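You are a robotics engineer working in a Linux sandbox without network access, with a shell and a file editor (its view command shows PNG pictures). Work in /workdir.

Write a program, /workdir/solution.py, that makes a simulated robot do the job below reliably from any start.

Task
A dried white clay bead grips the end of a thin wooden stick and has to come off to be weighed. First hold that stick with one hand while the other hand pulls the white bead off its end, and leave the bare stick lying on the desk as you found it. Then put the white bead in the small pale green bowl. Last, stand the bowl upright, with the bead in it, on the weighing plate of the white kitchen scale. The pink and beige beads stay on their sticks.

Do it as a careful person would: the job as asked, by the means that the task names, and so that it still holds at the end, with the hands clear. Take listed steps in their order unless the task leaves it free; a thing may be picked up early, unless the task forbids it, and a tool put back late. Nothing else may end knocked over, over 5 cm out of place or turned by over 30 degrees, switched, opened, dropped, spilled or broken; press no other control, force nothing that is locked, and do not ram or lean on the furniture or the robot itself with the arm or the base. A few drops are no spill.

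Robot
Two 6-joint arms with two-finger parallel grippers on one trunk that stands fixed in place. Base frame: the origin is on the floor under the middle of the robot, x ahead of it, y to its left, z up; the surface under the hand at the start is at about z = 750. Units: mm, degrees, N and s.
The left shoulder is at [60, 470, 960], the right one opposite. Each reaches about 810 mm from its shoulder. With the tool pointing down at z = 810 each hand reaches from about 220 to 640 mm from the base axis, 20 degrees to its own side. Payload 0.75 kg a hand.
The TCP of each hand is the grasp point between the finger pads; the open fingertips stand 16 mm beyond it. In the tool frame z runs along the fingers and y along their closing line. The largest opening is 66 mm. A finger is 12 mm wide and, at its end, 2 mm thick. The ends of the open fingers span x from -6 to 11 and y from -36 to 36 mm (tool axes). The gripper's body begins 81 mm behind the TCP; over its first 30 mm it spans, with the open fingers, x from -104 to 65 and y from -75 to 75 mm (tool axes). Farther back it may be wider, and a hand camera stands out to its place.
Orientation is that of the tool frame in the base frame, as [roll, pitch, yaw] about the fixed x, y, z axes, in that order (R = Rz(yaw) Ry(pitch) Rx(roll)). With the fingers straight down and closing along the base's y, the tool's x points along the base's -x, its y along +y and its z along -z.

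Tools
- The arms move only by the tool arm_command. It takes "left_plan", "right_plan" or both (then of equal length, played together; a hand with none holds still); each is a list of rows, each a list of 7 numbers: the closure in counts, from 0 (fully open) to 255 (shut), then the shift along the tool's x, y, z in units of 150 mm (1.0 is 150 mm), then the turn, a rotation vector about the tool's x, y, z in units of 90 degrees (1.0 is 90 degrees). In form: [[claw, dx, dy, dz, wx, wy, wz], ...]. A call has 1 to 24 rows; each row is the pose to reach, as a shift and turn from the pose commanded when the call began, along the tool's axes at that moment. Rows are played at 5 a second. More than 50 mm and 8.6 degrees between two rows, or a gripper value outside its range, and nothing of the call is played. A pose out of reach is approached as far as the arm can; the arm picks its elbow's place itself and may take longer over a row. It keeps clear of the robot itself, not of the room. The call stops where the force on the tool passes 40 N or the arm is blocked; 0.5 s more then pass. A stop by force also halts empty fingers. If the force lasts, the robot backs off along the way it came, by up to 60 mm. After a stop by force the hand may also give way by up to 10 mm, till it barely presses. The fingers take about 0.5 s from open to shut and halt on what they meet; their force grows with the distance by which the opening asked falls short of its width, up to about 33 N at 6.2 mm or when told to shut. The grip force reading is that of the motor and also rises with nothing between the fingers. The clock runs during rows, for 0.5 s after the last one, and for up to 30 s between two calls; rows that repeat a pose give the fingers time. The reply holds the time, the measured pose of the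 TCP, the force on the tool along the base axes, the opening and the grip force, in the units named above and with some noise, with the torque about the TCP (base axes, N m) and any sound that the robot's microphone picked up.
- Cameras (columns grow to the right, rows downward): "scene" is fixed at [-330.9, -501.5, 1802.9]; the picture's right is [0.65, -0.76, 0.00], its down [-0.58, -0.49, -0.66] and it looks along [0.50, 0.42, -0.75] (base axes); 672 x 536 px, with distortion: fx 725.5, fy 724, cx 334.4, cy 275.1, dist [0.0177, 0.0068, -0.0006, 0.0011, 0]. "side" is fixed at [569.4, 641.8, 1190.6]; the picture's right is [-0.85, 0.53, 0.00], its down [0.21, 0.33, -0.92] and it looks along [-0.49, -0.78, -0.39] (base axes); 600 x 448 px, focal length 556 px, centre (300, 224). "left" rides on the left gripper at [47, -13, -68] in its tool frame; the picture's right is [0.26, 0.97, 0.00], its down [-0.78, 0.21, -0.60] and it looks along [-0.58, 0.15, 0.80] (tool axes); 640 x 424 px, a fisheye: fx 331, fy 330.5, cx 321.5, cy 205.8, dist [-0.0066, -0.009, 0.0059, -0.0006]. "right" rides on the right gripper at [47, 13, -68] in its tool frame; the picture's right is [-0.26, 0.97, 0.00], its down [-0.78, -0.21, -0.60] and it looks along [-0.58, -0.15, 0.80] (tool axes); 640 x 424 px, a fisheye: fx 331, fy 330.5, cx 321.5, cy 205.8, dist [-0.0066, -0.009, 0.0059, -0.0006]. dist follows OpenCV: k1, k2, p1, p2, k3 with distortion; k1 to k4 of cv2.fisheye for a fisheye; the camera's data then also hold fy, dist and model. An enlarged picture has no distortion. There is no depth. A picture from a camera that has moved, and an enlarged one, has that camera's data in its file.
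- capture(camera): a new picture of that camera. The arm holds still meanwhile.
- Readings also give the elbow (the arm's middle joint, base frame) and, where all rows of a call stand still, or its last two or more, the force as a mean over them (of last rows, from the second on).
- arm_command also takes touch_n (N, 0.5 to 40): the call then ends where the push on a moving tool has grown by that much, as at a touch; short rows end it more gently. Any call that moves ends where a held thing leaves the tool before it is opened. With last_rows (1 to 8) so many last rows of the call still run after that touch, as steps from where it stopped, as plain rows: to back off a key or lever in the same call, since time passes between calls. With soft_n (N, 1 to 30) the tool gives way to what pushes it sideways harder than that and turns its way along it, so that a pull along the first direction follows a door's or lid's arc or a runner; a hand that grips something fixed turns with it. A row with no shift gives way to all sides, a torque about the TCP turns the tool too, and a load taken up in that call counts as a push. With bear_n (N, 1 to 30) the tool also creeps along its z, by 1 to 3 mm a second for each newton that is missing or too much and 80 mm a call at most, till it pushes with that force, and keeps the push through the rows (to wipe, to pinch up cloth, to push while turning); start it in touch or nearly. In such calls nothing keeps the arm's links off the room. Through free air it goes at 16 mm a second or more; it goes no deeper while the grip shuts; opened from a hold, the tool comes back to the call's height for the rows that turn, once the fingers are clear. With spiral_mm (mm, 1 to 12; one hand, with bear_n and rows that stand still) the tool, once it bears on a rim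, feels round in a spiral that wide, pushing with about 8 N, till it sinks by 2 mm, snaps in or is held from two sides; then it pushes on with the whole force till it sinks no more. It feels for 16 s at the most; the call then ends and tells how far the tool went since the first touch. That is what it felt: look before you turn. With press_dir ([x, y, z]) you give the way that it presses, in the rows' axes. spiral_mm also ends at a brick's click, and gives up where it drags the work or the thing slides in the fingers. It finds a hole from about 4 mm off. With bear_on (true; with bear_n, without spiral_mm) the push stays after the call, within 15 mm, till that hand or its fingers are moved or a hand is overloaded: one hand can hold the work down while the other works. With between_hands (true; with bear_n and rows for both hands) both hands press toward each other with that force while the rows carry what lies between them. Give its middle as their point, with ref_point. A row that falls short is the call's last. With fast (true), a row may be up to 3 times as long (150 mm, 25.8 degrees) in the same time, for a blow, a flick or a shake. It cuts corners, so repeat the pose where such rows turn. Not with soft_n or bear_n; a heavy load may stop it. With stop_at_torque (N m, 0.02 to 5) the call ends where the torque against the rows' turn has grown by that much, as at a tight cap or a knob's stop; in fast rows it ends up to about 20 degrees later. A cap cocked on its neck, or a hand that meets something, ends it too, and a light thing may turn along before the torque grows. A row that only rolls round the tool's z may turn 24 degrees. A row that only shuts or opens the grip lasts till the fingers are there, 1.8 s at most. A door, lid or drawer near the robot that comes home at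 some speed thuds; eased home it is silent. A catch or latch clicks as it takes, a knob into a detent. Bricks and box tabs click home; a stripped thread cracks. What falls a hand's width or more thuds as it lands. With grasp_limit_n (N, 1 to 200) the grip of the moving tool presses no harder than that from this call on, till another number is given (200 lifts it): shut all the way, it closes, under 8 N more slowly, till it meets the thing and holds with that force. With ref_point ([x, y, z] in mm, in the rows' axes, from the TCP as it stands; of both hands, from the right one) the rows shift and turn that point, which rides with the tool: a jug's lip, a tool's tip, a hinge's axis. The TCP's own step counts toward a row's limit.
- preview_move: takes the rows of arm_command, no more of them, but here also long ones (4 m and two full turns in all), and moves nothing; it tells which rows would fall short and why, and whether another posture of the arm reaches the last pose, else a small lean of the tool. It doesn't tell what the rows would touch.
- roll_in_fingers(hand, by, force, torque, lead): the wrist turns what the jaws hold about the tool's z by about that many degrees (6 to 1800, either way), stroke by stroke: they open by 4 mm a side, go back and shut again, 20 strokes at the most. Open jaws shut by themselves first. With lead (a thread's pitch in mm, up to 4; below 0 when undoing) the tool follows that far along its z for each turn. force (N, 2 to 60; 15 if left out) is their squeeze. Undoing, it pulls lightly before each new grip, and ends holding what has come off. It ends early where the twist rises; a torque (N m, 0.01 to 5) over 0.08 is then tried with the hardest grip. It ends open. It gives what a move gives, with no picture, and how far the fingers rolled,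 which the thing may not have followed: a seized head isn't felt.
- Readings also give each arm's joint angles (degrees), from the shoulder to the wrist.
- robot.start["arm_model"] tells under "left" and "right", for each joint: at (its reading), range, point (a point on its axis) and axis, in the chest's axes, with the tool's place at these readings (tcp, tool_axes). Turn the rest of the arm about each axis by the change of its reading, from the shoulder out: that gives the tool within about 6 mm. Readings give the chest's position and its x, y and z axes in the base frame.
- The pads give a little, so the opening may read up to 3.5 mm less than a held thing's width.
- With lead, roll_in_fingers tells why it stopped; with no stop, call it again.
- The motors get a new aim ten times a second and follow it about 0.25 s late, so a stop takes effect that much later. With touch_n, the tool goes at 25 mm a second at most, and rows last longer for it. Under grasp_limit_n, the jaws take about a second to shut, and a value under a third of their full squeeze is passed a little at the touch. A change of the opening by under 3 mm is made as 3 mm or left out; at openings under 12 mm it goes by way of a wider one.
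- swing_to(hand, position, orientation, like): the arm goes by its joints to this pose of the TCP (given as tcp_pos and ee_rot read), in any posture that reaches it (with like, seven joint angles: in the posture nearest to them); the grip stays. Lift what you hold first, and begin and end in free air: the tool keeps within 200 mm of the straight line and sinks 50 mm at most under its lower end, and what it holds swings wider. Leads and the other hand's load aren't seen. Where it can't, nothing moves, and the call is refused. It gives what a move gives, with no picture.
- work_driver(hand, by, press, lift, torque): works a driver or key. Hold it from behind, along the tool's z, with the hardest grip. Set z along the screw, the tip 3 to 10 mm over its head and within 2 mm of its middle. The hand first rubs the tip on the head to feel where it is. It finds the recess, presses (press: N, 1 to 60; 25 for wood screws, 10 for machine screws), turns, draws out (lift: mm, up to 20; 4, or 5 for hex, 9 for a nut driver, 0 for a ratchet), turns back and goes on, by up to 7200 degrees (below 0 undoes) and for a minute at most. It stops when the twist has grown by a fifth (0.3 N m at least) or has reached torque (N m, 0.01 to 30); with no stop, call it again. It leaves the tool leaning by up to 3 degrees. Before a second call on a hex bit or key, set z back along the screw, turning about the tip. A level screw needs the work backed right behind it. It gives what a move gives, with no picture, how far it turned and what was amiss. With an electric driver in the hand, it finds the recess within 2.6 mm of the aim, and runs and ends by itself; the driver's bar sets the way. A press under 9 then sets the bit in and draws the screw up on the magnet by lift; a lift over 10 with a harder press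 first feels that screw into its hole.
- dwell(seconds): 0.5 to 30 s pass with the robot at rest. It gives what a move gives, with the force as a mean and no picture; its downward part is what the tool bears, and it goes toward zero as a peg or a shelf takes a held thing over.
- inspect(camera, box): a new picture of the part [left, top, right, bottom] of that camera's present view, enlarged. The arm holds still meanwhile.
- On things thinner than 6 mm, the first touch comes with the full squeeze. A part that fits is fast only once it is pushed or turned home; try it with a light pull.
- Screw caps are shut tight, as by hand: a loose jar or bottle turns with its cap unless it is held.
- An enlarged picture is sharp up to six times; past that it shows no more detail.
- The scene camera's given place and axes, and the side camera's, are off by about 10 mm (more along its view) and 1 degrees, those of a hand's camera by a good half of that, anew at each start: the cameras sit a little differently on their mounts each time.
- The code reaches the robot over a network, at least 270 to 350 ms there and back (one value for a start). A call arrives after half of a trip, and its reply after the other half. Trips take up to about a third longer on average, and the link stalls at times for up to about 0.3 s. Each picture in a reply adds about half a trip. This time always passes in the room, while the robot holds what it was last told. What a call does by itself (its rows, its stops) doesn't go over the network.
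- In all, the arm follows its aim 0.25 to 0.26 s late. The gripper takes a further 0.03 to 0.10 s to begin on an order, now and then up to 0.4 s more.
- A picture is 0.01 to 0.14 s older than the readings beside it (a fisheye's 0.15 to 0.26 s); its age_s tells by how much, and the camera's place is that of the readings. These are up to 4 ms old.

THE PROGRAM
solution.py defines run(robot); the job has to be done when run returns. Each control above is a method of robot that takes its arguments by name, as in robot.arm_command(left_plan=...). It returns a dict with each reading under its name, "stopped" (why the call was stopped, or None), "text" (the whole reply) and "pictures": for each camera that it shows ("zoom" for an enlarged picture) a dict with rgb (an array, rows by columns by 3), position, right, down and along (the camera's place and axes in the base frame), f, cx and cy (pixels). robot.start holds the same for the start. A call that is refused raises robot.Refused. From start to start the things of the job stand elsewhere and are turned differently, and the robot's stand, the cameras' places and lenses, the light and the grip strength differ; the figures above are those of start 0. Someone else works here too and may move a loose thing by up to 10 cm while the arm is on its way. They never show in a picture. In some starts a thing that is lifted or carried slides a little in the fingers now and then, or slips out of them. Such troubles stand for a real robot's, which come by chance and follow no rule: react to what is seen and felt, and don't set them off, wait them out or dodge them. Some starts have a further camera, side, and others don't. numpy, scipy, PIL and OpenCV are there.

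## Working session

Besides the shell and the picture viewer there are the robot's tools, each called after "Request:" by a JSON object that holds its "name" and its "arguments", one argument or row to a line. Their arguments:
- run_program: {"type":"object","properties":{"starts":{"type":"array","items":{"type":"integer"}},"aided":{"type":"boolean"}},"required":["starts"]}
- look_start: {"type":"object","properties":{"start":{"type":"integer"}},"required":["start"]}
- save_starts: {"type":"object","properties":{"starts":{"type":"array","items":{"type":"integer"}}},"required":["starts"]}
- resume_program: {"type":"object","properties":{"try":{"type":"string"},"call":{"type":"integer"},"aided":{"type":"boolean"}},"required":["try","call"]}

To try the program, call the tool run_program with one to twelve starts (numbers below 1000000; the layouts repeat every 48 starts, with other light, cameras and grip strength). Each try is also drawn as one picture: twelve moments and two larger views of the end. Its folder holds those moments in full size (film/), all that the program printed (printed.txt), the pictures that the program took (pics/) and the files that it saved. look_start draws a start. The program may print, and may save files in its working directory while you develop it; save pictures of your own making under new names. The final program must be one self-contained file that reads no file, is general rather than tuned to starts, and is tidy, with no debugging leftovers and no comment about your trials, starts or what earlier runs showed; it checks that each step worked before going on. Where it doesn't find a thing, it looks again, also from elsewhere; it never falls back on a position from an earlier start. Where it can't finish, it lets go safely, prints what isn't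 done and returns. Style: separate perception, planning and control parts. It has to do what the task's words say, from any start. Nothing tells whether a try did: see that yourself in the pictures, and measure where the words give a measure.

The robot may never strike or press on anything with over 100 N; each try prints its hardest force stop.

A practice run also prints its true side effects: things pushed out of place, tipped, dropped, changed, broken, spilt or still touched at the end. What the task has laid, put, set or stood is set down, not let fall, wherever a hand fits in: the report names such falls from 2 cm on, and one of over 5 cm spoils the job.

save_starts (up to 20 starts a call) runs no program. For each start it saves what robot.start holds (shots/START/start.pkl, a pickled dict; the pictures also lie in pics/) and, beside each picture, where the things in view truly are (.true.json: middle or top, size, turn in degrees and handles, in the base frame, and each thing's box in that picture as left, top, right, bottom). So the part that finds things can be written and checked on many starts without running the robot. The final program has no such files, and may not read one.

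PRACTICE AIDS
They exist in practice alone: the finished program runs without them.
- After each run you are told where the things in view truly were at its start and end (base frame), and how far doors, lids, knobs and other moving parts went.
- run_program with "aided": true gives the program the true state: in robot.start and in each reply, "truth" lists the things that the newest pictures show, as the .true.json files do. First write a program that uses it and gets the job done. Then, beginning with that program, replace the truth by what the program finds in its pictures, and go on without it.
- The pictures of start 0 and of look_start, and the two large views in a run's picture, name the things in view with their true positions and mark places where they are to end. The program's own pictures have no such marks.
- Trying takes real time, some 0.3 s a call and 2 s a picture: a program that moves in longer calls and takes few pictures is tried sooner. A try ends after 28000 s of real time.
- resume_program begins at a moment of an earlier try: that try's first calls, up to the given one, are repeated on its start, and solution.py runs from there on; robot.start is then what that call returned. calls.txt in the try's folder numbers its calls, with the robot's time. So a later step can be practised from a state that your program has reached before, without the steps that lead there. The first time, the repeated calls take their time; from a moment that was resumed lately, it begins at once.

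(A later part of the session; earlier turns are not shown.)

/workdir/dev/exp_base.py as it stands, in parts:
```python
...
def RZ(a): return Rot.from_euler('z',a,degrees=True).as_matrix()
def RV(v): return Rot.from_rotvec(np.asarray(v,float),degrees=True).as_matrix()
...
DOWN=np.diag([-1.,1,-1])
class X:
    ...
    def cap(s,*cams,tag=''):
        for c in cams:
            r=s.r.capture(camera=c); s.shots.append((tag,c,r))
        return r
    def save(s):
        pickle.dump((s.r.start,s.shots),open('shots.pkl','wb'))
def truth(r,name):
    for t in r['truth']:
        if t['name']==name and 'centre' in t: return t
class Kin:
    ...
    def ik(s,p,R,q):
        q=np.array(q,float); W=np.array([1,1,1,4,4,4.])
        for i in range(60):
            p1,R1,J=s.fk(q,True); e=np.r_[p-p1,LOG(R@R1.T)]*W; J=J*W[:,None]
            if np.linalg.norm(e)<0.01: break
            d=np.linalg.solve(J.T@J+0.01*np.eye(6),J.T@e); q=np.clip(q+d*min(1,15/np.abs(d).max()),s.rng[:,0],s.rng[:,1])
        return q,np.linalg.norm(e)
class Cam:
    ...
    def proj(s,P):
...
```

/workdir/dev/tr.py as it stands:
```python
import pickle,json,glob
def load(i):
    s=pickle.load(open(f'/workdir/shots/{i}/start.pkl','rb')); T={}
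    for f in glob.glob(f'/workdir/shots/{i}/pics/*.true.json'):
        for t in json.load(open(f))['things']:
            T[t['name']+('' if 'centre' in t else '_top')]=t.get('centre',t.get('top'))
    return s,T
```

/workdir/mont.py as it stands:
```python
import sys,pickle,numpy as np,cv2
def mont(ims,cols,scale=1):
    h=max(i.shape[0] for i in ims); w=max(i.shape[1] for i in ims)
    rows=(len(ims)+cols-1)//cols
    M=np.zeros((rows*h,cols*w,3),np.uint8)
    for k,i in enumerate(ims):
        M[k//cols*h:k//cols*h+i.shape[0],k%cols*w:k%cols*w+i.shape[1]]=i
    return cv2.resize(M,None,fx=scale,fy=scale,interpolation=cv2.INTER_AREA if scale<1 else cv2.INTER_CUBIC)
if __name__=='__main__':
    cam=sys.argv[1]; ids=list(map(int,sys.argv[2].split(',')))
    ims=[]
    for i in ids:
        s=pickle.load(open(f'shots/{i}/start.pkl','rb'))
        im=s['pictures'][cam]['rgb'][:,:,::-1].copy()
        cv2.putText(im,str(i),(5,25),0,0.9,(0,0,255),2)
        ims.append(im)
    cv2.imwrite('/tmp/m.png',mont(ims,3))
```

View /tmp/m.png

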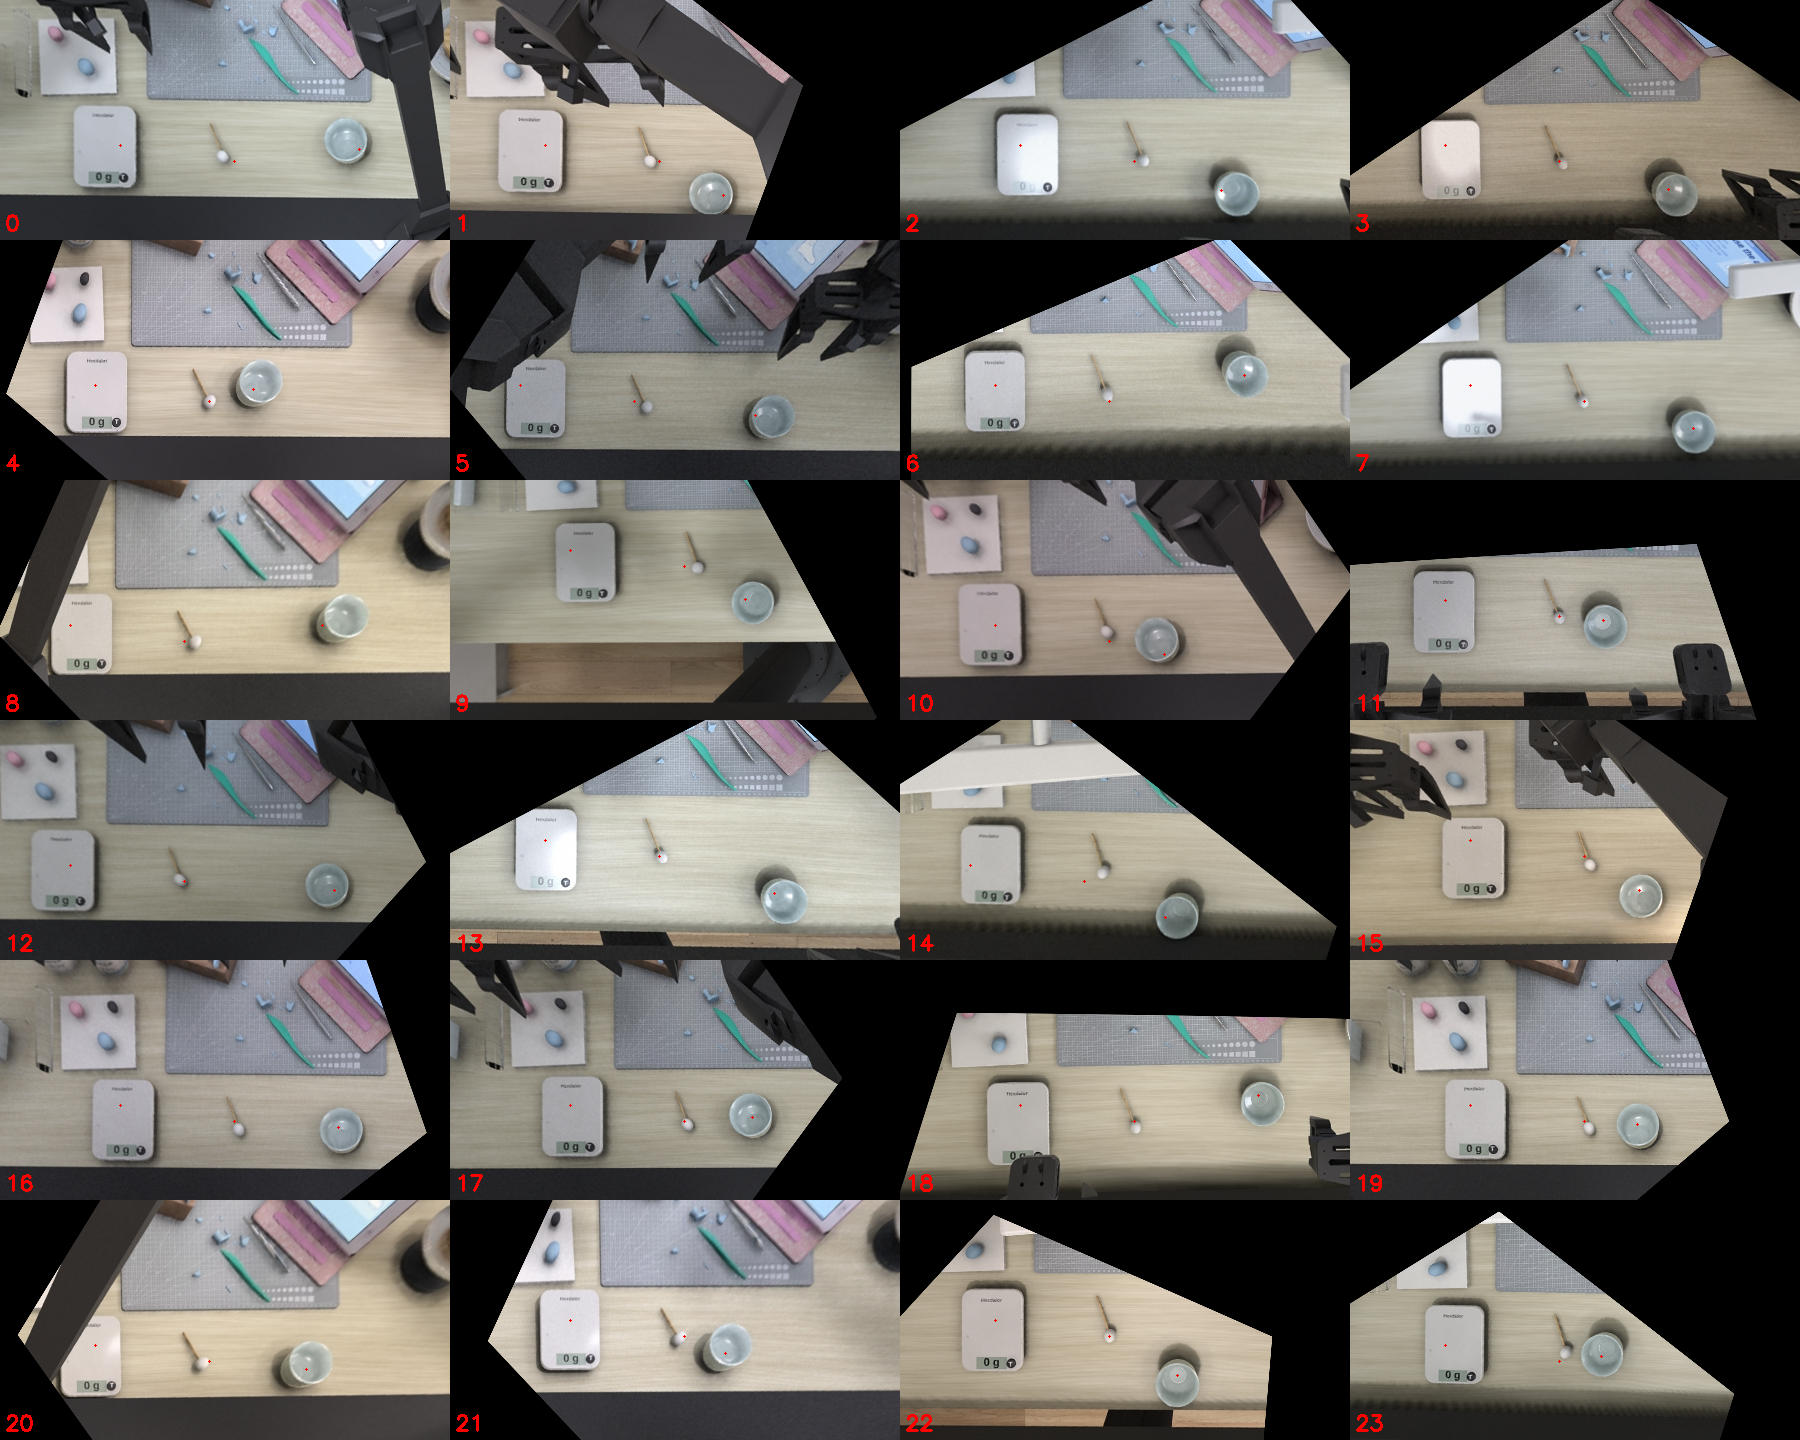

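```bash
cd /workdir; cat dev/exp_base.py > solution.py; cat >> solution.py <<'E'
def tilt(R,toward,deg):
    t=np.array([toward[0],toward[1],0.]); t/=np.linalg.norm(t)
    return RV(np.cross([0,0,1],t)*deg)@R
def run(robot):
    x=X(robot); x.show=lambda *a:None
    K={h:Kin(robot.start,h) for h in x.claw}
    S={'left':np.array([60,470,960.]),'right':np.array([60,-470,960.])}
    def fit(h,p,R):
        for a in range(0,50,3):
            R1=tilt(R,S[h]-p,a); q,e=K[h].ik(p,R1,K[h].q0)
            if e<0.1 and q[2]>28: return p,R1
        return p,R1
    def go(h,p,R,tag,*cams):
        x.go({h:fit(h,np.array(p,float),R)}); x.cap(h,*cams,tag=tag)
    st,bd,bo=[np.array(truth(robot.start,n)['centre']) for n in('white bead stick','white clay bead','bead bowl')]
    sc=st+[-5,214,12]
    x.go({'left':([300,230,950],DOWN),'right':([300,-260,950],DOWN)})
    R=RZ(22)@DOWN; u=RZ(22)[:,0]
    go('left',bd+[0,0,130],R,'stick')
    go('left',bd+u*15+[0,0,65],R,'stick')
    go('left',bd+u*35+[0,0,35],R,'stick')
    x.shots.append(('zoom','zoom',robot.inspect(camera='left',box=[240,0,440,132])))
    x.go({'left':fit('left',bd+[0,0,130],R)})
    Rl=RZ(-50)@DOWN
    go('left',sc+[-20,20,170],Rl,'scale')
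    go('left',sc+[-25,30,90],tilt(Rl,S['left']-sc,20),'scale')
    x.go({'left':([300,300,950],DOWN)})
    a=np.degrees(np.arctan2(*(bo-S['right'])[1::-1])); v=RZ(a)[:,0]; Rr=RZ(a)@DOWN
    go('right',bo+[0,0,150],Rr,'bowl')
    go('right',bo+[0,0,70],Rr,'bowl')
    x.shots.append(('zoom','zoom',robot.inspect(camera='right',box=[180,0,460,185])))
    Rr=tilt(RZ(a-90)@DOWN,-v,20)
    go('right',bo-v*60+[0,0,110],Rr,'bowl')
    go('right',bo-v*50+[0,0,55],Rr,'bowl')
    x.save()
E
```

```text
(no output)
```

Request:
{"name": "run_program", "arguments": {
  "starts": [2,7,9,12,15,39],
  "aided": true
}}

```text
start 2: the program ran to its end; ended at 34 s after 23 calls; force stops 0; side effects: none; picture: runs/006_start2/film.png
truly, at the start (base frame, mm): white bead stick middle [333.0, -14.0, 756.0], turned -90.0 degrees; white clay bead middle [296.0, -29.0, 760.0], turned -90.0 degrees; bead bowl top [238.0, -203.0, 757.0], turned -28.0 degrees; bead bowl middle [238.0, -203.0, 767.0], turned -28.0 degrees; kitchen scale pan top [328.0, 200.0, 768.0], turned -90.0 degrees; tablet next key middle [557.0, -368.0, 852.0], slid to -0.0 (shut 0.0, open 1.0); tablet back key middle [545.0, -356.0, 827.0], slid to -0.0 (shut 0.0, open 1.0); lamp head middle [652.0, -190.0, 1115.0], turned to 15.0 degrees (shut 0.0, open 30.0); tablet power key middle [527.0, -337.0, 787.0], slid to -0.0 (shut 0.0, open 1.0); white tablet middle [608.0, -294.0, 818.0], turned -136.0 degrees; kitchen scale tare button middle [247.0, 161.0, 769.0], slid to -0.0 (shut 0.0, open 2.0); tablet holder middle [611.0, -297.0, 817.0], turned to 0.1 degrees (shut 0.0, open -45.0); steel detail rod middle [544.0, -170.0, 756.0], turned 36.0 degrees; green modelling tool middle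 [483.0, -128.0, 756.0], turned 37.0 degrees; kitchen scale middle [310.0, 200.0, 759.0], turned -90.0 degrees; pink tablet case middle [578.0, -262.0, 756.0], turned -136.0 degrees
truly, at the end (base frame, mm): white bead stick middle [333.0, -14.0, 756.0], turned -90.0 degrees; white clay bead middle [296.0, -29.0, 760.0], turned -90.0 degrees; bead bowl top [238.0, -203.0, 757.0], turned -28.0 degrees; bead bowl middle [238.0, -203.0, 767.0], turned -28.0 degrees; kitchen scale pan top [328.0, 200.0, 768.0], turned -90.0 degrees; kitchen scale middle [310.0, 200.0, 759.0], turned -90.0 degrees; kitchen scale tare button middle [247.0, 161.0, 769.0], slid to -0.0 (shut 0.0, open 2.0); blue clay ball middle [465.0, 235.0, 769.0]; clear clay roller middle [495.0, 363.0, 762.0], turned -89.0 degrees; white work tile middle [495.0, 260.0, 753.0], turned -88.0 degrees; clear rolling paddle middle [465.0, 445.0, 767.0], turned -94.0 degrees; pink clay ball middle [530.0, 295.0, 768.0]; black clay ball middle [538.0, 225.0, 765.0]; green modelling tool middle [483.0, -128.0, 756.0], turned 37.0 degrees; tablet power key middle [527.0, -337.0, 787.0], slid to -0.0 (shut 0.0, open 1.0); steel detail rod middle [544.0, -170.0, 756.0], turned 36.0 degrees
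truly, parts that move: tablet next key slides from 0 (shut) to 1 (open) mm: -0 at the start, -0 to -0 on the way, -0 at the end; tablet back key slides from 0 (shut) to 1 (open) mm: -0 at the start, -0 to -0 on the way, -0 at the end; lamp head turns from 0 (shut) to 30 (open) degrees: 15 at the start, 15 to 15 on the way, 15 at the end; tablet power key slides from 0 (shut) to 1 (open) mm: -0 at the start, -0 to -0 on the way, -0 at the end; kitchen scale tare button slides from 0 (shut) to 2 (open) mm: -0 at the start, -0 to -0 on the way, -0 at the end; tablet holder turns from 0 (shut) to -45 (open) degrees: 0.1 at the start, 0.1 to 0.1 on the way, 0.1 at the end

start 7: the program ran to its end; ended at 33 s after 23 calls; force stops 0; side effects: none; picture: runs/006_start7/film.png
truly, at the start (base frame, mm): white bead stick middle [333.0, -14.0, 756.0], turned -90.0 degrees; white clay bead middle [296.0, -29.0, 760.0], turned -90.0 degrees; bead bowl top [241.0, -247.0, 757.0], turned 52.0 degrees; bead bowl middle [241.0, -247.0, 767.0], turned 52.0 degrees; kitchen scale pan top [328.0, 200.0, 768.0], turned -90.0 degrees; tablet next key middle [557.0, -368.0, 852.0], slid to -0.0 (shut 0.0, open 1.0); tablet back key middle [545.0, -356.0, 827.0], slid to -0.0 (shut 0.0, open 1.0); lamp head middle [652.0, -190.0, 1115.0], turned to 15.0 degrees (shut 0.0, open 30.0); kitchen scale tare button middle [247.0, 161.0, 769.0], slid to -0.0 (shut 0.0, open 2.0); tablet power key middle [527.0, -337.0, 787.0], slid to -0.0 (shut 0.0, open 1.0); kitchen scale middle [310.0, 200.0, 759.0], turned -90.0 degrees; white tablet middle [608.0, -294.0, 818.0], turned -136.0 degrees; tablet holder middle [611.0, -297.0, 817.0], turned to 0.1 degrees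 (shut 0.0, open -45.0); large display base middle [500.0, -510.0, 802.0], turned -90.0 degrees; tablet case stand middle [624.0, -311.0, 794.0], turned to 0.0 degrees (shut 0.0, open -40.0); turntable plate middle [500.0, -510.0, 791.0], turned to -0.0 degrees (shut 0.0, open 360.0)
truly, at the end (base frame, mm): white bead stick middle [333.0, -14.0, 756.0], turned -90.0 degrees; white clay bead middle [296.0, -29.0, 760.0], turned -90.0 degrees; bead bowl top [241.0, -247.0, 757.0], turned 52.0 degrees; bead bowl middle [241.0, -247.0, 767.0], turned 52.0 degrees; kitchen scale pan top [328.0, 200.0, 768.0], turned -90.0 degrees; kitchen scale middle [310.0, 200.0, 759.0], turned -90.0 degrees; kitchen scale tare button middle [247.0, 161.0, 769.0], slid to -0.0 (shut 0.0, open 2.0); blue clay ball middle [465.0, 235.0, 769.0]; white work tile middle [495.0, 260.0, 753.0], turned -88.0 degrees; clear clay roller middle [495.0, 363.0, 762.0], turned -89.0 degrees; clear rolling paddle middle [465.0, 445.0, 767.0], turned -94.0 degrees; pink clay ball middle [530.0, 295.0, 768.0]; tablet power key middle [527.0, -337.0, 787.0], slid to -0.0 (shut 0.0, open 1.0); green modelling tool middle [483.0, -128.0, 756.0], turned 37.0 degrees; tablet back key middle [545.0, -356.0, 827.0], slid to -0.0 (shut 0.0, open 1.0); offcut tub lid middle [460.0, 555.0, 792.0], turned -82.0 degrees
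truly, parts that move: tablet next key slides from 0 (shut) to 1 (open) mm: -0 at the start, -0 to -0 on the way, -0 at the end; tablet back key slides from 0 (shut) to 1 (open) mm: -0 at the start, -0 to -0 on the way, -0 at the end; lamp head turns from 0 (shut) to 30 (open) degrees: 15 at the start, 15 to 15 on the way, 15 at the end; kitchen scale tare button slides from 0 (shut) to 2 (open) mm: -0 at the start, -0 to -0 on the way, -0 at the end; tablet power key slides from 0 (shut) to 1 (open) mm: -0 at the start, -0 to -0 on the way, -0 at the end; tablet holder turns from 0 (shut) to -45 (open) degrees: 0.1 at the start, 0.1 to 0.1 on the way, 0.1 at the end; tablet case stand turns from 0 (shut) to -40 (open) degrees: 0 at the start, 0 to 0 on the way, 0 at the end; turntable plate turns from 0 (shut) to 360 (open) degrees: -0 at the start, -0 to -0 on the way, -0 at the end

start 9: the program ran to its end; ended at 34 s after 23 calls; force stops 1, the hardest at 40 N; side effects: none; picture: runs/006_start9/film.png
truly, at the start (base frame, mm): white bead stick middle [483.0, -14.0, 756.0], turned -90.0 degrees; white clay bead middle [446.0, -29.0, 760.0], turned -90.0 degrees; bead bowl top [379.0, -151.0, 757.0], turned -130.0 degrees; bead bowl middle [379.0, -151.0, 767.0], turned -130.0 degrees; kitchen scale pan top [478.0, 200.0, 768.0], turned -90.0 degrees; kitchen scale tare button middle [397.0, 161.0, 769.0], slid to -0.0 (shut 0.0, open 2.0); kitchen scale middle [460.0, 200.0, 759.0], turned -90.0 degrees
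truly, at the end (base frame, mm): white bead stick middle [483.0, -14.0, 756.0], turned -90.0 degrees; white clay bead middle [446.0, -29.0, 760.0], turned -90.0 degrees; bead bowl top [397.0, -222.0, 757.0], turned -132.0 degrees; bead bowl middle [397.0, -222.0, 767.0], turned -132.0 degrees; kitchen scale pan top [478.0, 200.0, 768.0], turned -90.0 degrees; kitchen scale tare button middle [397.0, 161.0, 769.0], slid to -0.0 (shut 0.0, open 2.0); kitchen scale middle [460.0, 200.0, 759.0], turned -90.0 degrees; clay trimming middle [605.0, -94.0, 754.0], turned -90.0 degrees; green modelling tool middle [633.0, -128.0, 756.0], turned 37.0 degrees; blue clay ball middle [615.0, 235.0, 769.0]; pointed clay offcut middle [635.0, -29.0, 755.0]; steel detail rod middle [694.0, -170.0, 756.0], turned 36.0 degrees; clear rolling paddle middle [615.0, 445.0, 767.0], turned -94.0 degrees; clear clay roller middle [645.0, 363.0, 762.0], turned -89.0 degrees; white work tile middle [645.0, 260.0, 753.0], turned -88.0 degrees; striped work cloth middle [414.0, 632.0, 752.0], its own corners [[300.0, 728.0, 751.0], [314.0, 525.0, 751.0], [523.0, 542.0, 751.0], [506.0, 744.0, 753.0]], 94% lying open
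truly, parts that move: kitchen scale tare button slides from 0 (shut) to 2 (open) mm: -0 at the start, -0 to -0 on the way, -0 at the end

start 12: the program ran to its end; ended at 32 s after 23 calls; force stops 0; side effects: none; picture: runs/006_start12/film.png
truly, at the start (base frame, mm): white bead stick middle [333.0, 86.0, 756.0], turned -90.0 degrees; white clay bead middle [296.0, 71.0, 760.0], turned -90.0 degrees; bead bowl top [277.0, -229.0, 757.0], turned -41.0 degrees; bead bowl middle [277.0, -229.0, 767.0], turned -41.0 degrees; kitchen scale pan top [328.0, 300.0, 768.0], turned -90.0 degrees; blue clay ball middle [465.0, 335.0, 769.0]; kitchen scale middle [310.0, 300.0, 759.0], turned -90.0 degrees; pointed clay offcut middle [485.0, 71.0, 755.0]; black clay ball middle [538.0, 325.0, 765.0]; kitchen scale tare button middle [247.0, 261.0, 769.0], slid to -0.0 (shut 0.0, open 2.0); white work tile middle [495.0, 360.0, 753.0], turned -88.0 degrees; smooth clay boot middle [613.0, 111.0, 783.0]; pink clay bead middle [670.0, 142.0, 837.0], turned -108.0 degrees; beige clay bead middle [686.0, 188.0, 837.0], turned -108.0 degrees; pink clay ball middle [530.0, 395.0, 768.0]; clay trimming middle [455.0, 6.0, 754.0], turned -90.0 degrees
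truly, at the end (base frame, mm): white bead stick middle [333.0, 86.0, 756.0], turned -90.0 degrees; white clay bead middle [296.0, 71.0, 760.0], turned -90.0 degrees; bead bowl top [277.0, -229.0, 757.0], turned -41.0 degrees; bead bowl middle [277.0, -229.0, 767.0], turned -41.0 degrees; kitchen scale pan top [328.0, 300.0, 768.0], turned -90.0 degrees; kitchen scale middle [310.0, 300.0, 759.0], turned -90.0 degrees; kitchen scale tare button middle [247.0, 261.0, 769.0], slid to -0.0 (shut 0.0, open 2.0); blue clay ball middle [465.0, 335.0, 769.0]; white work tile middle [495.0, 360.0, 753.0], turned -88.0 degrees; tablet power key middle [527.0, -237.0, 787.0], slid to -0.0 (shut 0.0, open 1.0); large display base middle [500.0, -410.0, 802.0], turned -90.0 degrees; turntable plate middle [500.0, -410.0, 791.0], turned to -0.0 degrees (shut 0.0, open 360.0); tablet back key middle [545.0, -256.0, 827.0], slid to -0.0 (shut 0.0, open 1.0); modelling turntable middle [500.0, -410.0, 766.0], turned -90.0 degrees; black clay ball middle [538.0, 325.0, 765.0]; pink clay ball middle [530.0, 395.0, 768.0]
truly, parts that move: kitchen scale tare button slides from 0 (shut) to 2 (open) mm: -0 at the start, -0 to -0 on the way, -0 at the end; tablet back key slides from 0 (shut) to 1 (open) mm: -0 at the start, -0 to -0 on the way, -0 at the end; tablet next key slides from 0 (shut) to 1 (open) mm: -0 at the start, -0 to -0 on the way, -0 at the end; tablet power key slides from 0 (shut) to 1 (open) mm: -0 at the start, -0 to -0 on the way, -0 at the end; turntable plate turns from 0 (shut) to 360 (open) degrees: -0 at the start, -0 to -0 on the way, -0 at the end

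start 15: the program ran to its end; ended at 33 s after 23 calls; force stops 0; side effects: none; picture: runs/006_start15/film.png
truly, at the start (base frame, mm): white bead stick middle [383.0, -14.0, 756.0], turned -90.0 degrees; white clay bead middle [346.0, -29.0, 760.0], turned -90.0 degrees; bead bowl top [277.0, -138.0, 757.0], turned 153.0 degrees; bead bowl middle [277.0, -138.0, 767.0], turned 153.0 degrees; kitchen scale pan top [378.0, 200.0, 768.0], turned -90.0 degrees; kitchen scale tare button middle [297.0, 161.0, 769.0], slid to -0.0 (shut 0.0, open 2.0); kitchen scale middle [360.0, 200.0, 759.0], turned -90.0 degrees; clay trimming middle [505.0, -94.0, 754.0], turned -90.0 degrees; blue clay ball middle [515.0, 235.0, 769.0]; green modelling tool middle [533.0, -128.0, 756.0], turned 37.0 degrees; tablet next key middle [607.0, -368.0, 852.0], slid to -0.0 (shut 0.0, open 1.0); tablet back key middle [595.0, -356.0, 827.0], slid to -0.0 (shut 0.0, open 1.0); pointed clay offcut middle [535.0, -29.0, 755.0]; tablet power key middle [577.0, -337.0, 787.0], slid to -0.0 (shut 0.0, open 1.0); steel detail rod middle [594.0, -170.0, 756.0], turned 36.0 degrees; lamp head middle [702.0, -190.0, 1115.0], turned to 15.0 degrees (shut 0.0, open 30.0)
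truly, at the end (base frame, mm): white bead stick middle [383.0, -14.0, 756.0], turned -90.0 degrees; white clay bead middle [346.0, -29.0, 760.0], turned -90.0 degrees; bead bowl top [277.0, -138.0, 757.0], turned 153.0 degrees; bead bowl middle [277.0, -138.0, 767.0], turned 153.0 degrees; kitchen scale pan top [378.0, 200.0, 768.0], turned -90.0 degrees; kitchen scale middle [360.0, 200.0, 759.0], turned -90.0 degrees; kitchen scale tare button middle [297.0, 161.0, 769.0], slid to -0.0 (shut 0.0, open 2.0); clay trimming middle [505.0, -94.0, 754.0], turned -90.0 degrees; blue clay ball middle [515.0, 235.0, 769.0]; green modelling tool middle [533.0, -128.0, 756.0], turned 37.0 degrees; white work tile middle [545.0, 260.0, 753.0], turned -88.0 degrees; clear clay roller middle [545.0, 363.0, 762.0], turned -89.0 degrees; clear rolling paddle middle [515.0, 445.0, 767.0], turned -94.0 degrees; pointed clay offcut middle [535.0, -29.0, 755.0]; pink clay ball middle [580.0, 295.0, 768.0]; steel detail rod middle [594.0, -170.0, 756.0], turned 36.0 degrees
truly, parts that move: kitchen scale tare button slides from 0 (shut) to 2 (open) mm: -0 at the start, -0 to -0 on the way, -0 at the end; tablet next key slides from 0 (shut) to 1 (open) mm: -0 at the start, -0 to -0 on the way, -0 at the end; tablet back key slides from 0 (shut) to 1 (open) mm: -0 at the start, -0 to -0 on the way, -0 at the end; tablet power key slides from 0 (shut) to 1 (open) mm: -0 at the start, -0 to -0 on the way, -0 at the end; lamp head turns from 0 (shut) to 30 (open) degrees: 15 at the start, 15 to 15 on the way, 15 at the end

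start 39: the program ran to its end; ended at 33 s after 23 calls; force stops 0; side effects: none; picture: runs/006_start39/film.png
truly, at the start (base frame, mm): white bead stick middle [333.0, 86.0, 756.0], turned -90.0 degrees; white clay bead middle [296.0, 71.0, 760.0], turned -90.0 degrees; bead bowl top [223.0, -22.0, 757.0], turned 64.0 degrees; bead bowl middle [223.0, -22.0, 767.0], turned 64.0 degrees; kitchen scale pan top [328.0, 300.0, 768.0], turned -90.0 degrees; large display base middle [500.0, -410.0, 802.0], turned -90.0 degrees; turntable plate middle [500.0, -410.0, 791.0], turned to -0.0 degrees (shut 0.0, open 360.0); kitchen scale middle [310.0, 300.0, 759.0], turned -90.0 degrees; pink paint pan middle [450.0, -535.0, 756.0], turned -90.0 degrees; kitchen scale tare button middle [247.0, 261.0, 769.0], slid to -0.0 (shut 0.0, open 2.0); blue clay ball middle [465.0, 335.0, 769.0]; modelling turntable middle [500.0, -410.0, 766.0], turned -90.0 degrees; blue paint pan middle [450.0, -600.0, 756.0], turned -90.0 degrees; tablet next key middle [557.0, -268.0, 852.0], slid to -0.0 (shut 0.0, open 1.0); white work tile middle [495.0, 360.0, 753.0], turned -88.0 degrees; black clay ball middle [538.0, 325.0, 765.0]
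truly, at the end (base frame, mm): white bead stick middle [333.0, 86.0, 756.0], turned -90.0 degrees; white clay bead middle [296.0, 71.0, 760.0], turned -90.0 degrees; bead bowl top [278.0, -104.0, 757.0], turned 62.0 degrees; bead bowl middle [278.0, -104.0, 767.0], turned 62.0 degrees; kitchen scale pan top [328.0, 300.0, 768.0], turned -90.0 degrees; kitchen scale middle [310.0, 300.0, 759.0], turned -90.0 degrees; kitchen scale tare button middle [247.0, 261.0, 769.0], slid to -0.0 (shut 0.0, open 2.0); blue clay ball middle [465.0, 335.0, 769.0]; green modelling tool middle [483.0, -28.0, 756.0], turned 37.0 degrees; white work tile middle [495.0, 360.0, 753.0], turned -88.0 degrees; black clay ball middle [538.0, 325.0, 765.0]; pink clay ball middle [530.0, 395.0, 768.0]; clear clay roller middle [495.0, 463.0, 762.0], turned -89.0 degrees; pointed clay offcut middle [485.0, 71.0, 755.0]; steel detail rod middle [544.0, -70.0, 756.0], turned 36.0 degrees; big clay offcut middle [552.0, -27.0, 755.0]
truly, parts that move: turntable plate turns from 0 (shut) to 360 (open) degrees: -0 at the start, -0 to -0 on the way, -0 at the end; kitchen scale tare button slides from 0 (shut) to 2 (open) mm: -0 at the start, -0 to -0 on the way, -0 at the end; tablet next key slides from 0 (shut) to 1 (open) mm: -0 at the start, -0 to -0 on the way, -0 at the end; tablet back key slides from 0 (shut) to 1 (open) mm: -0 at the start, -0 to -0 on the way, -0 at the end; tablet power key slides from 0 (shut) to 1 (open) mm: -0 at the start, -0 to -0 on the way, -0 at the end
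```

```bash
cd /workdir; cut -c1-200 runs/006_start9/calls.txt; cat > /tmp/a.py <<'E'
import glob,cv2,sys
sys.path.insert(0,'/workdir')
from mont import mont
ims=[]
for s in (2,7,9,39):
    fs=[f for f in sorted(glob.glob(f'/workdir/runs/006_start{s}/pics/*.png')) if '000_' not in f]
    for k in (0,2,4,5,6,7,9,10):
        im=cv2.imread(fs[k]); cv2.putText(im,f'{s} '+fs[k].split('/')[-1][:-4],(5,410),0,1,(0,0,255),2); ims.append(im)
cv2.imwrite('/tmp/m.png',mont(ims,4,0.55))
fs=sorted(glob.glob('/workdir/runs/006_start2/pics/*zoom*.png'))+sorted(glob.glob('/workdir/runs/006_start12/pics/*zoom*.png'))
cv2.imwrite('/tmp/m1.png',mont([cv2.imread(f) for f in fs],2,0.8)); print([cv2.imread(f).shape for f in fs])
E
python3 /tmp/a.py
```

```text
1 2.3 s arm_command
2 5.7 s arm_command
3 6.0 s capture
4 8.0 s arm_command
5 8.3 s capture
6 10.0 s arm_command
7 10.5 s capture
8 11.0 s inspect
9 12.7 s arm_command
10 16.0 s arm_command
11 16.3 s capture
12 18.2 s arm_command
13 18.6 s capture
14 21.5 s arm_command
15 24.0 s arm_command
16 24.3 s capture
17 26.1 s arm_command
18 26.5 s capture
19 27.1 s inspect
20 31.1 s arm_command
21 31.6 s capture
22 33.2 s arm_command
23 33.6 s capture
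[(640, 640, 3), (640, 640, 3), (640, 640, 3), (640, 640, 3)]
```

View /tmp/m.png

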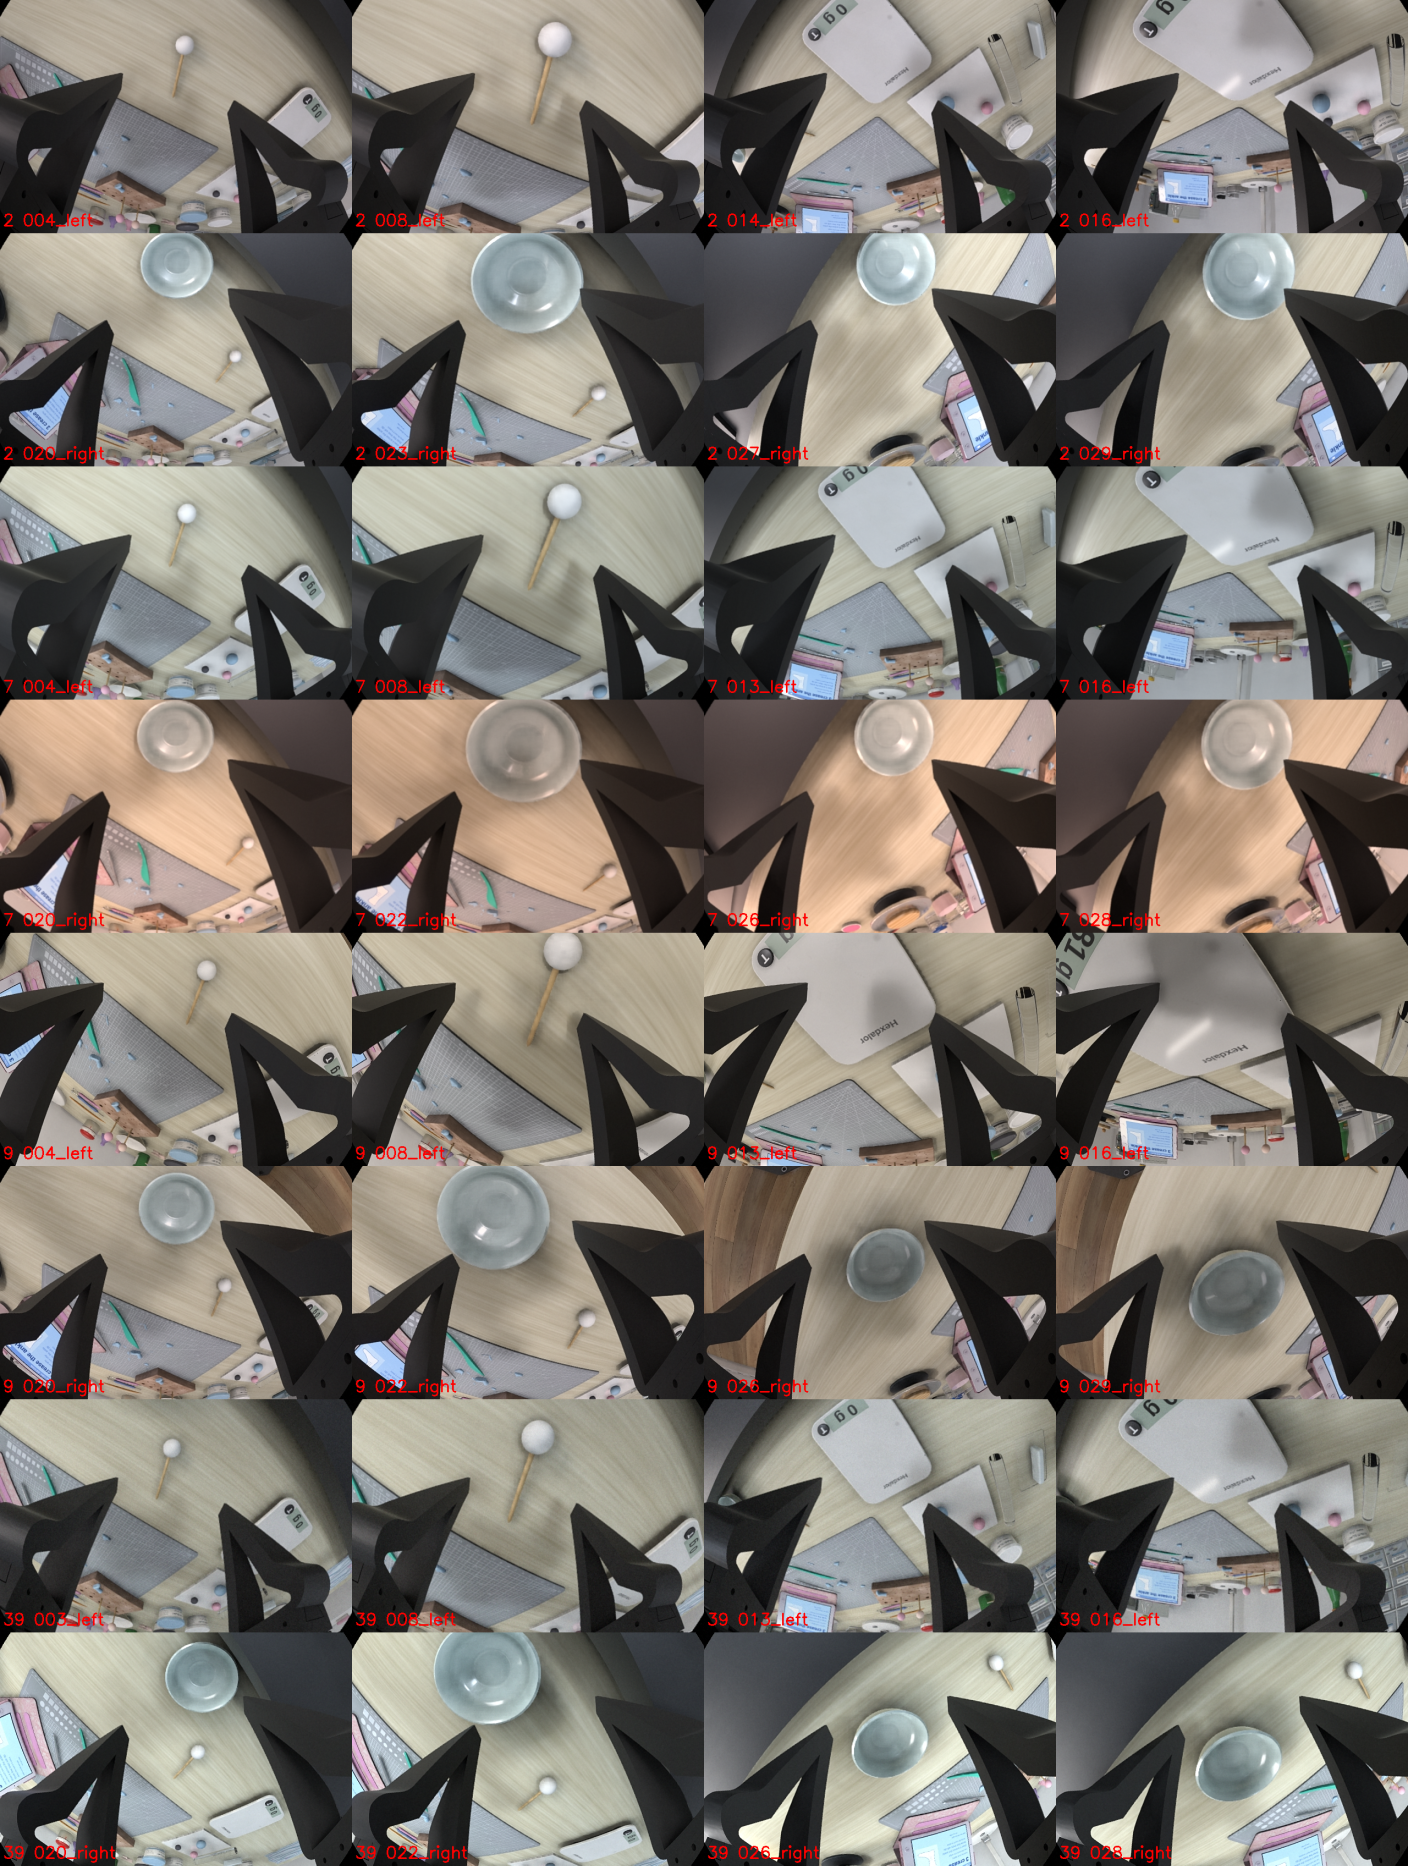

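View /tmp/m1.png

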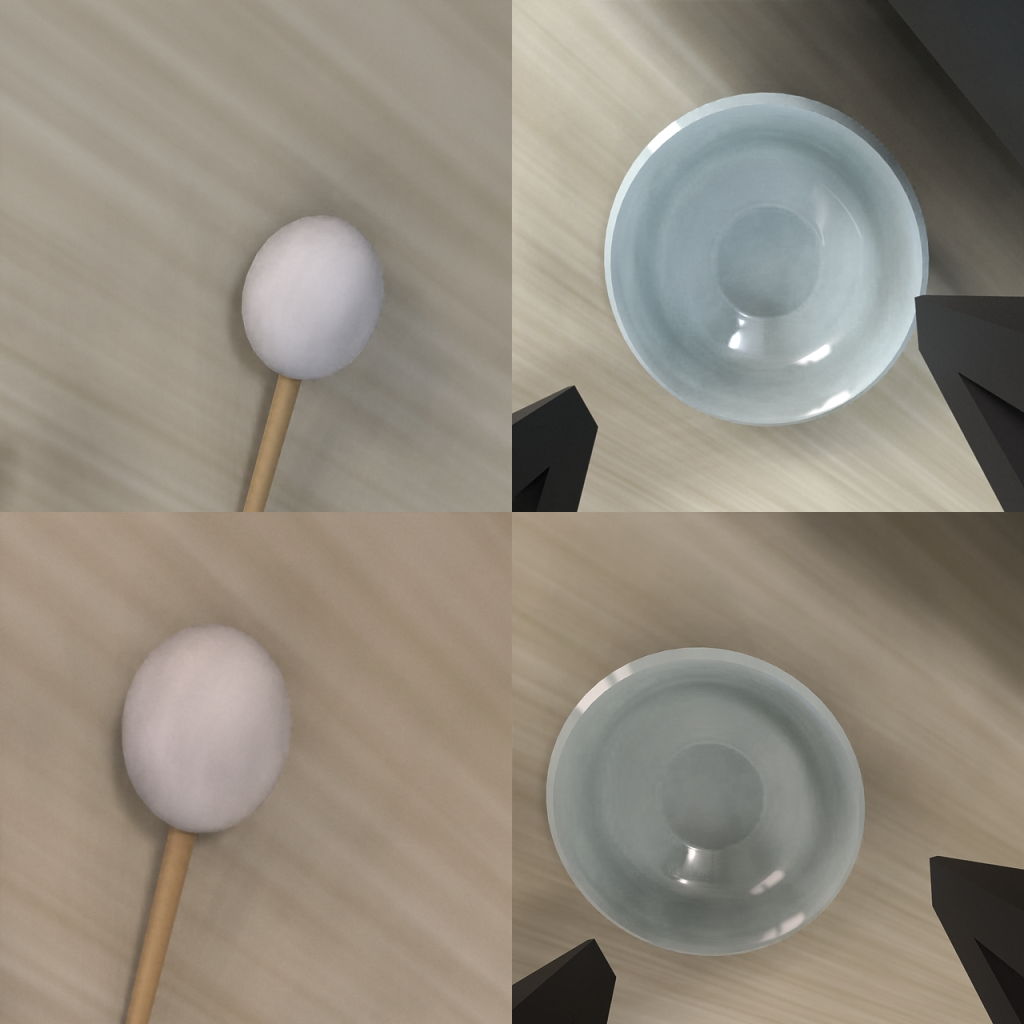

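```bash
cd /workdir; cat > /tmp/a.py <<'E'
exec(open('/workdir/dev/exp_base.py').read())
import sys; sys.path[:0]=['/workdir','/workdir/dev']
from mont import mont
from tr import load
def feat(c):
    L=np.log(cv2.GaussianBlur(c.rgb.astype(np.float32),(0,0),0.8)+4)
    F=np.stack([L.mean(2),L[...,2]-(L[...,0]+L[...,1])/2,L[...,1]-L[...,0]],-1)
    g=np.stack(np.meshgrid(np.arange(190,560,6.),np.arange(-450,450,6.),[750.]),-1).reshape(-1,3)
    uv=c.proj(g).round().astype(int); h,w=F.shape[:2]; ok=(uv[:,0]>=0)&(uv[:,0]<w)&(uv[:,1]>=0)&(uv[:,1]<h)
    f=F[uv[ok,1],uv[ok,0]]; f=f[f[:,0]>np.percentile(f[:,0],90)-0.55]
    m=np.median(f[f[:,1]<np.percentile(f[:,1],50)],0)
    for _ in range(5): m=np.median(f[np.hypot(*(f[:,1:]-m[1:]).T)<0.06],0)
    return F-m,m
def vis(F):
    return np.clip(np.stack([128+F[...,1]*400,128+F[...,2]*600,128-F[...,1]*400],-1),0,255).astype(np.uint8)
ims=[]
for s,ks in ((7,(2,4,7)),(39,(2,4,9)),(15,(2,5,7)),(12,(2,5,7))):
    st,sh=pickle.load(open(f'/workdir/runs/006_start{s}/shots.pkl','rb'))
    for k in ks:
        F,m=feat(Cam(list(sh[k][2]['pictures'].values())[0])); ims.append(vis(F))
    F,m=feat(Cam(st['pictures']['scene'])); ims.append(vis(F)[112:,:640])
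cv2.imwrite('/tmp/m.png',mont(ims,4,0.6))
np.set_printoptions(precision=2)
for s in (2,7,9,12,15,39):
    st,sh=pickle.load(open(f'/workdir/runs/006_start{s}/shots.pkl','rb'))
    o=[]
    for k,uv in ((4,(330,60)),(6,(320,70))):
        F,m=feat(Cam(list(sh[k][2]['pictures'].values())[0])); o+=[m,np.median(F[uv[1]-25:uv[1]+25,uv[0]-25:uv[0]+25],(0,1))]
    print(s,*o)
E
python3 /tmp/a.py
```

```text
2 [ 5.12 -0.11 -0.05] [0.18 0.13 0.03] [ 5.18 -0.11 -0.03] [0.04 0.18 0.12]
7 [ 5.17 -0.08  0.01] [0.13 0.12 0.03] [ 5.22 -0.27 -0.19] [-0.08  0.18  0.12]
9 [ 5.16 -0.16 -0.06] [0.06 0.13 0.03] [ 5.09 -0.15 -0.07] [-0.06  0.18  0.11]
12 [ 5.1  -0.19 -0.1 ] [0.09 0.13 0.03] [ 4.95 -0.2  -0.09] [-0.04  0.17  0.11]
15 [ 5.05 -0.18 -0.08] [0.1  0.12 0.03] [ 5.06 -0.22 -0.09] [-0.08  0.17  0.1 ]
39 [ 5.16 -0.1  -0.01] [0.12 0.13 0.03] [ 5.27 -0.1   0.01] [-0.29  0.2   0.15]
```

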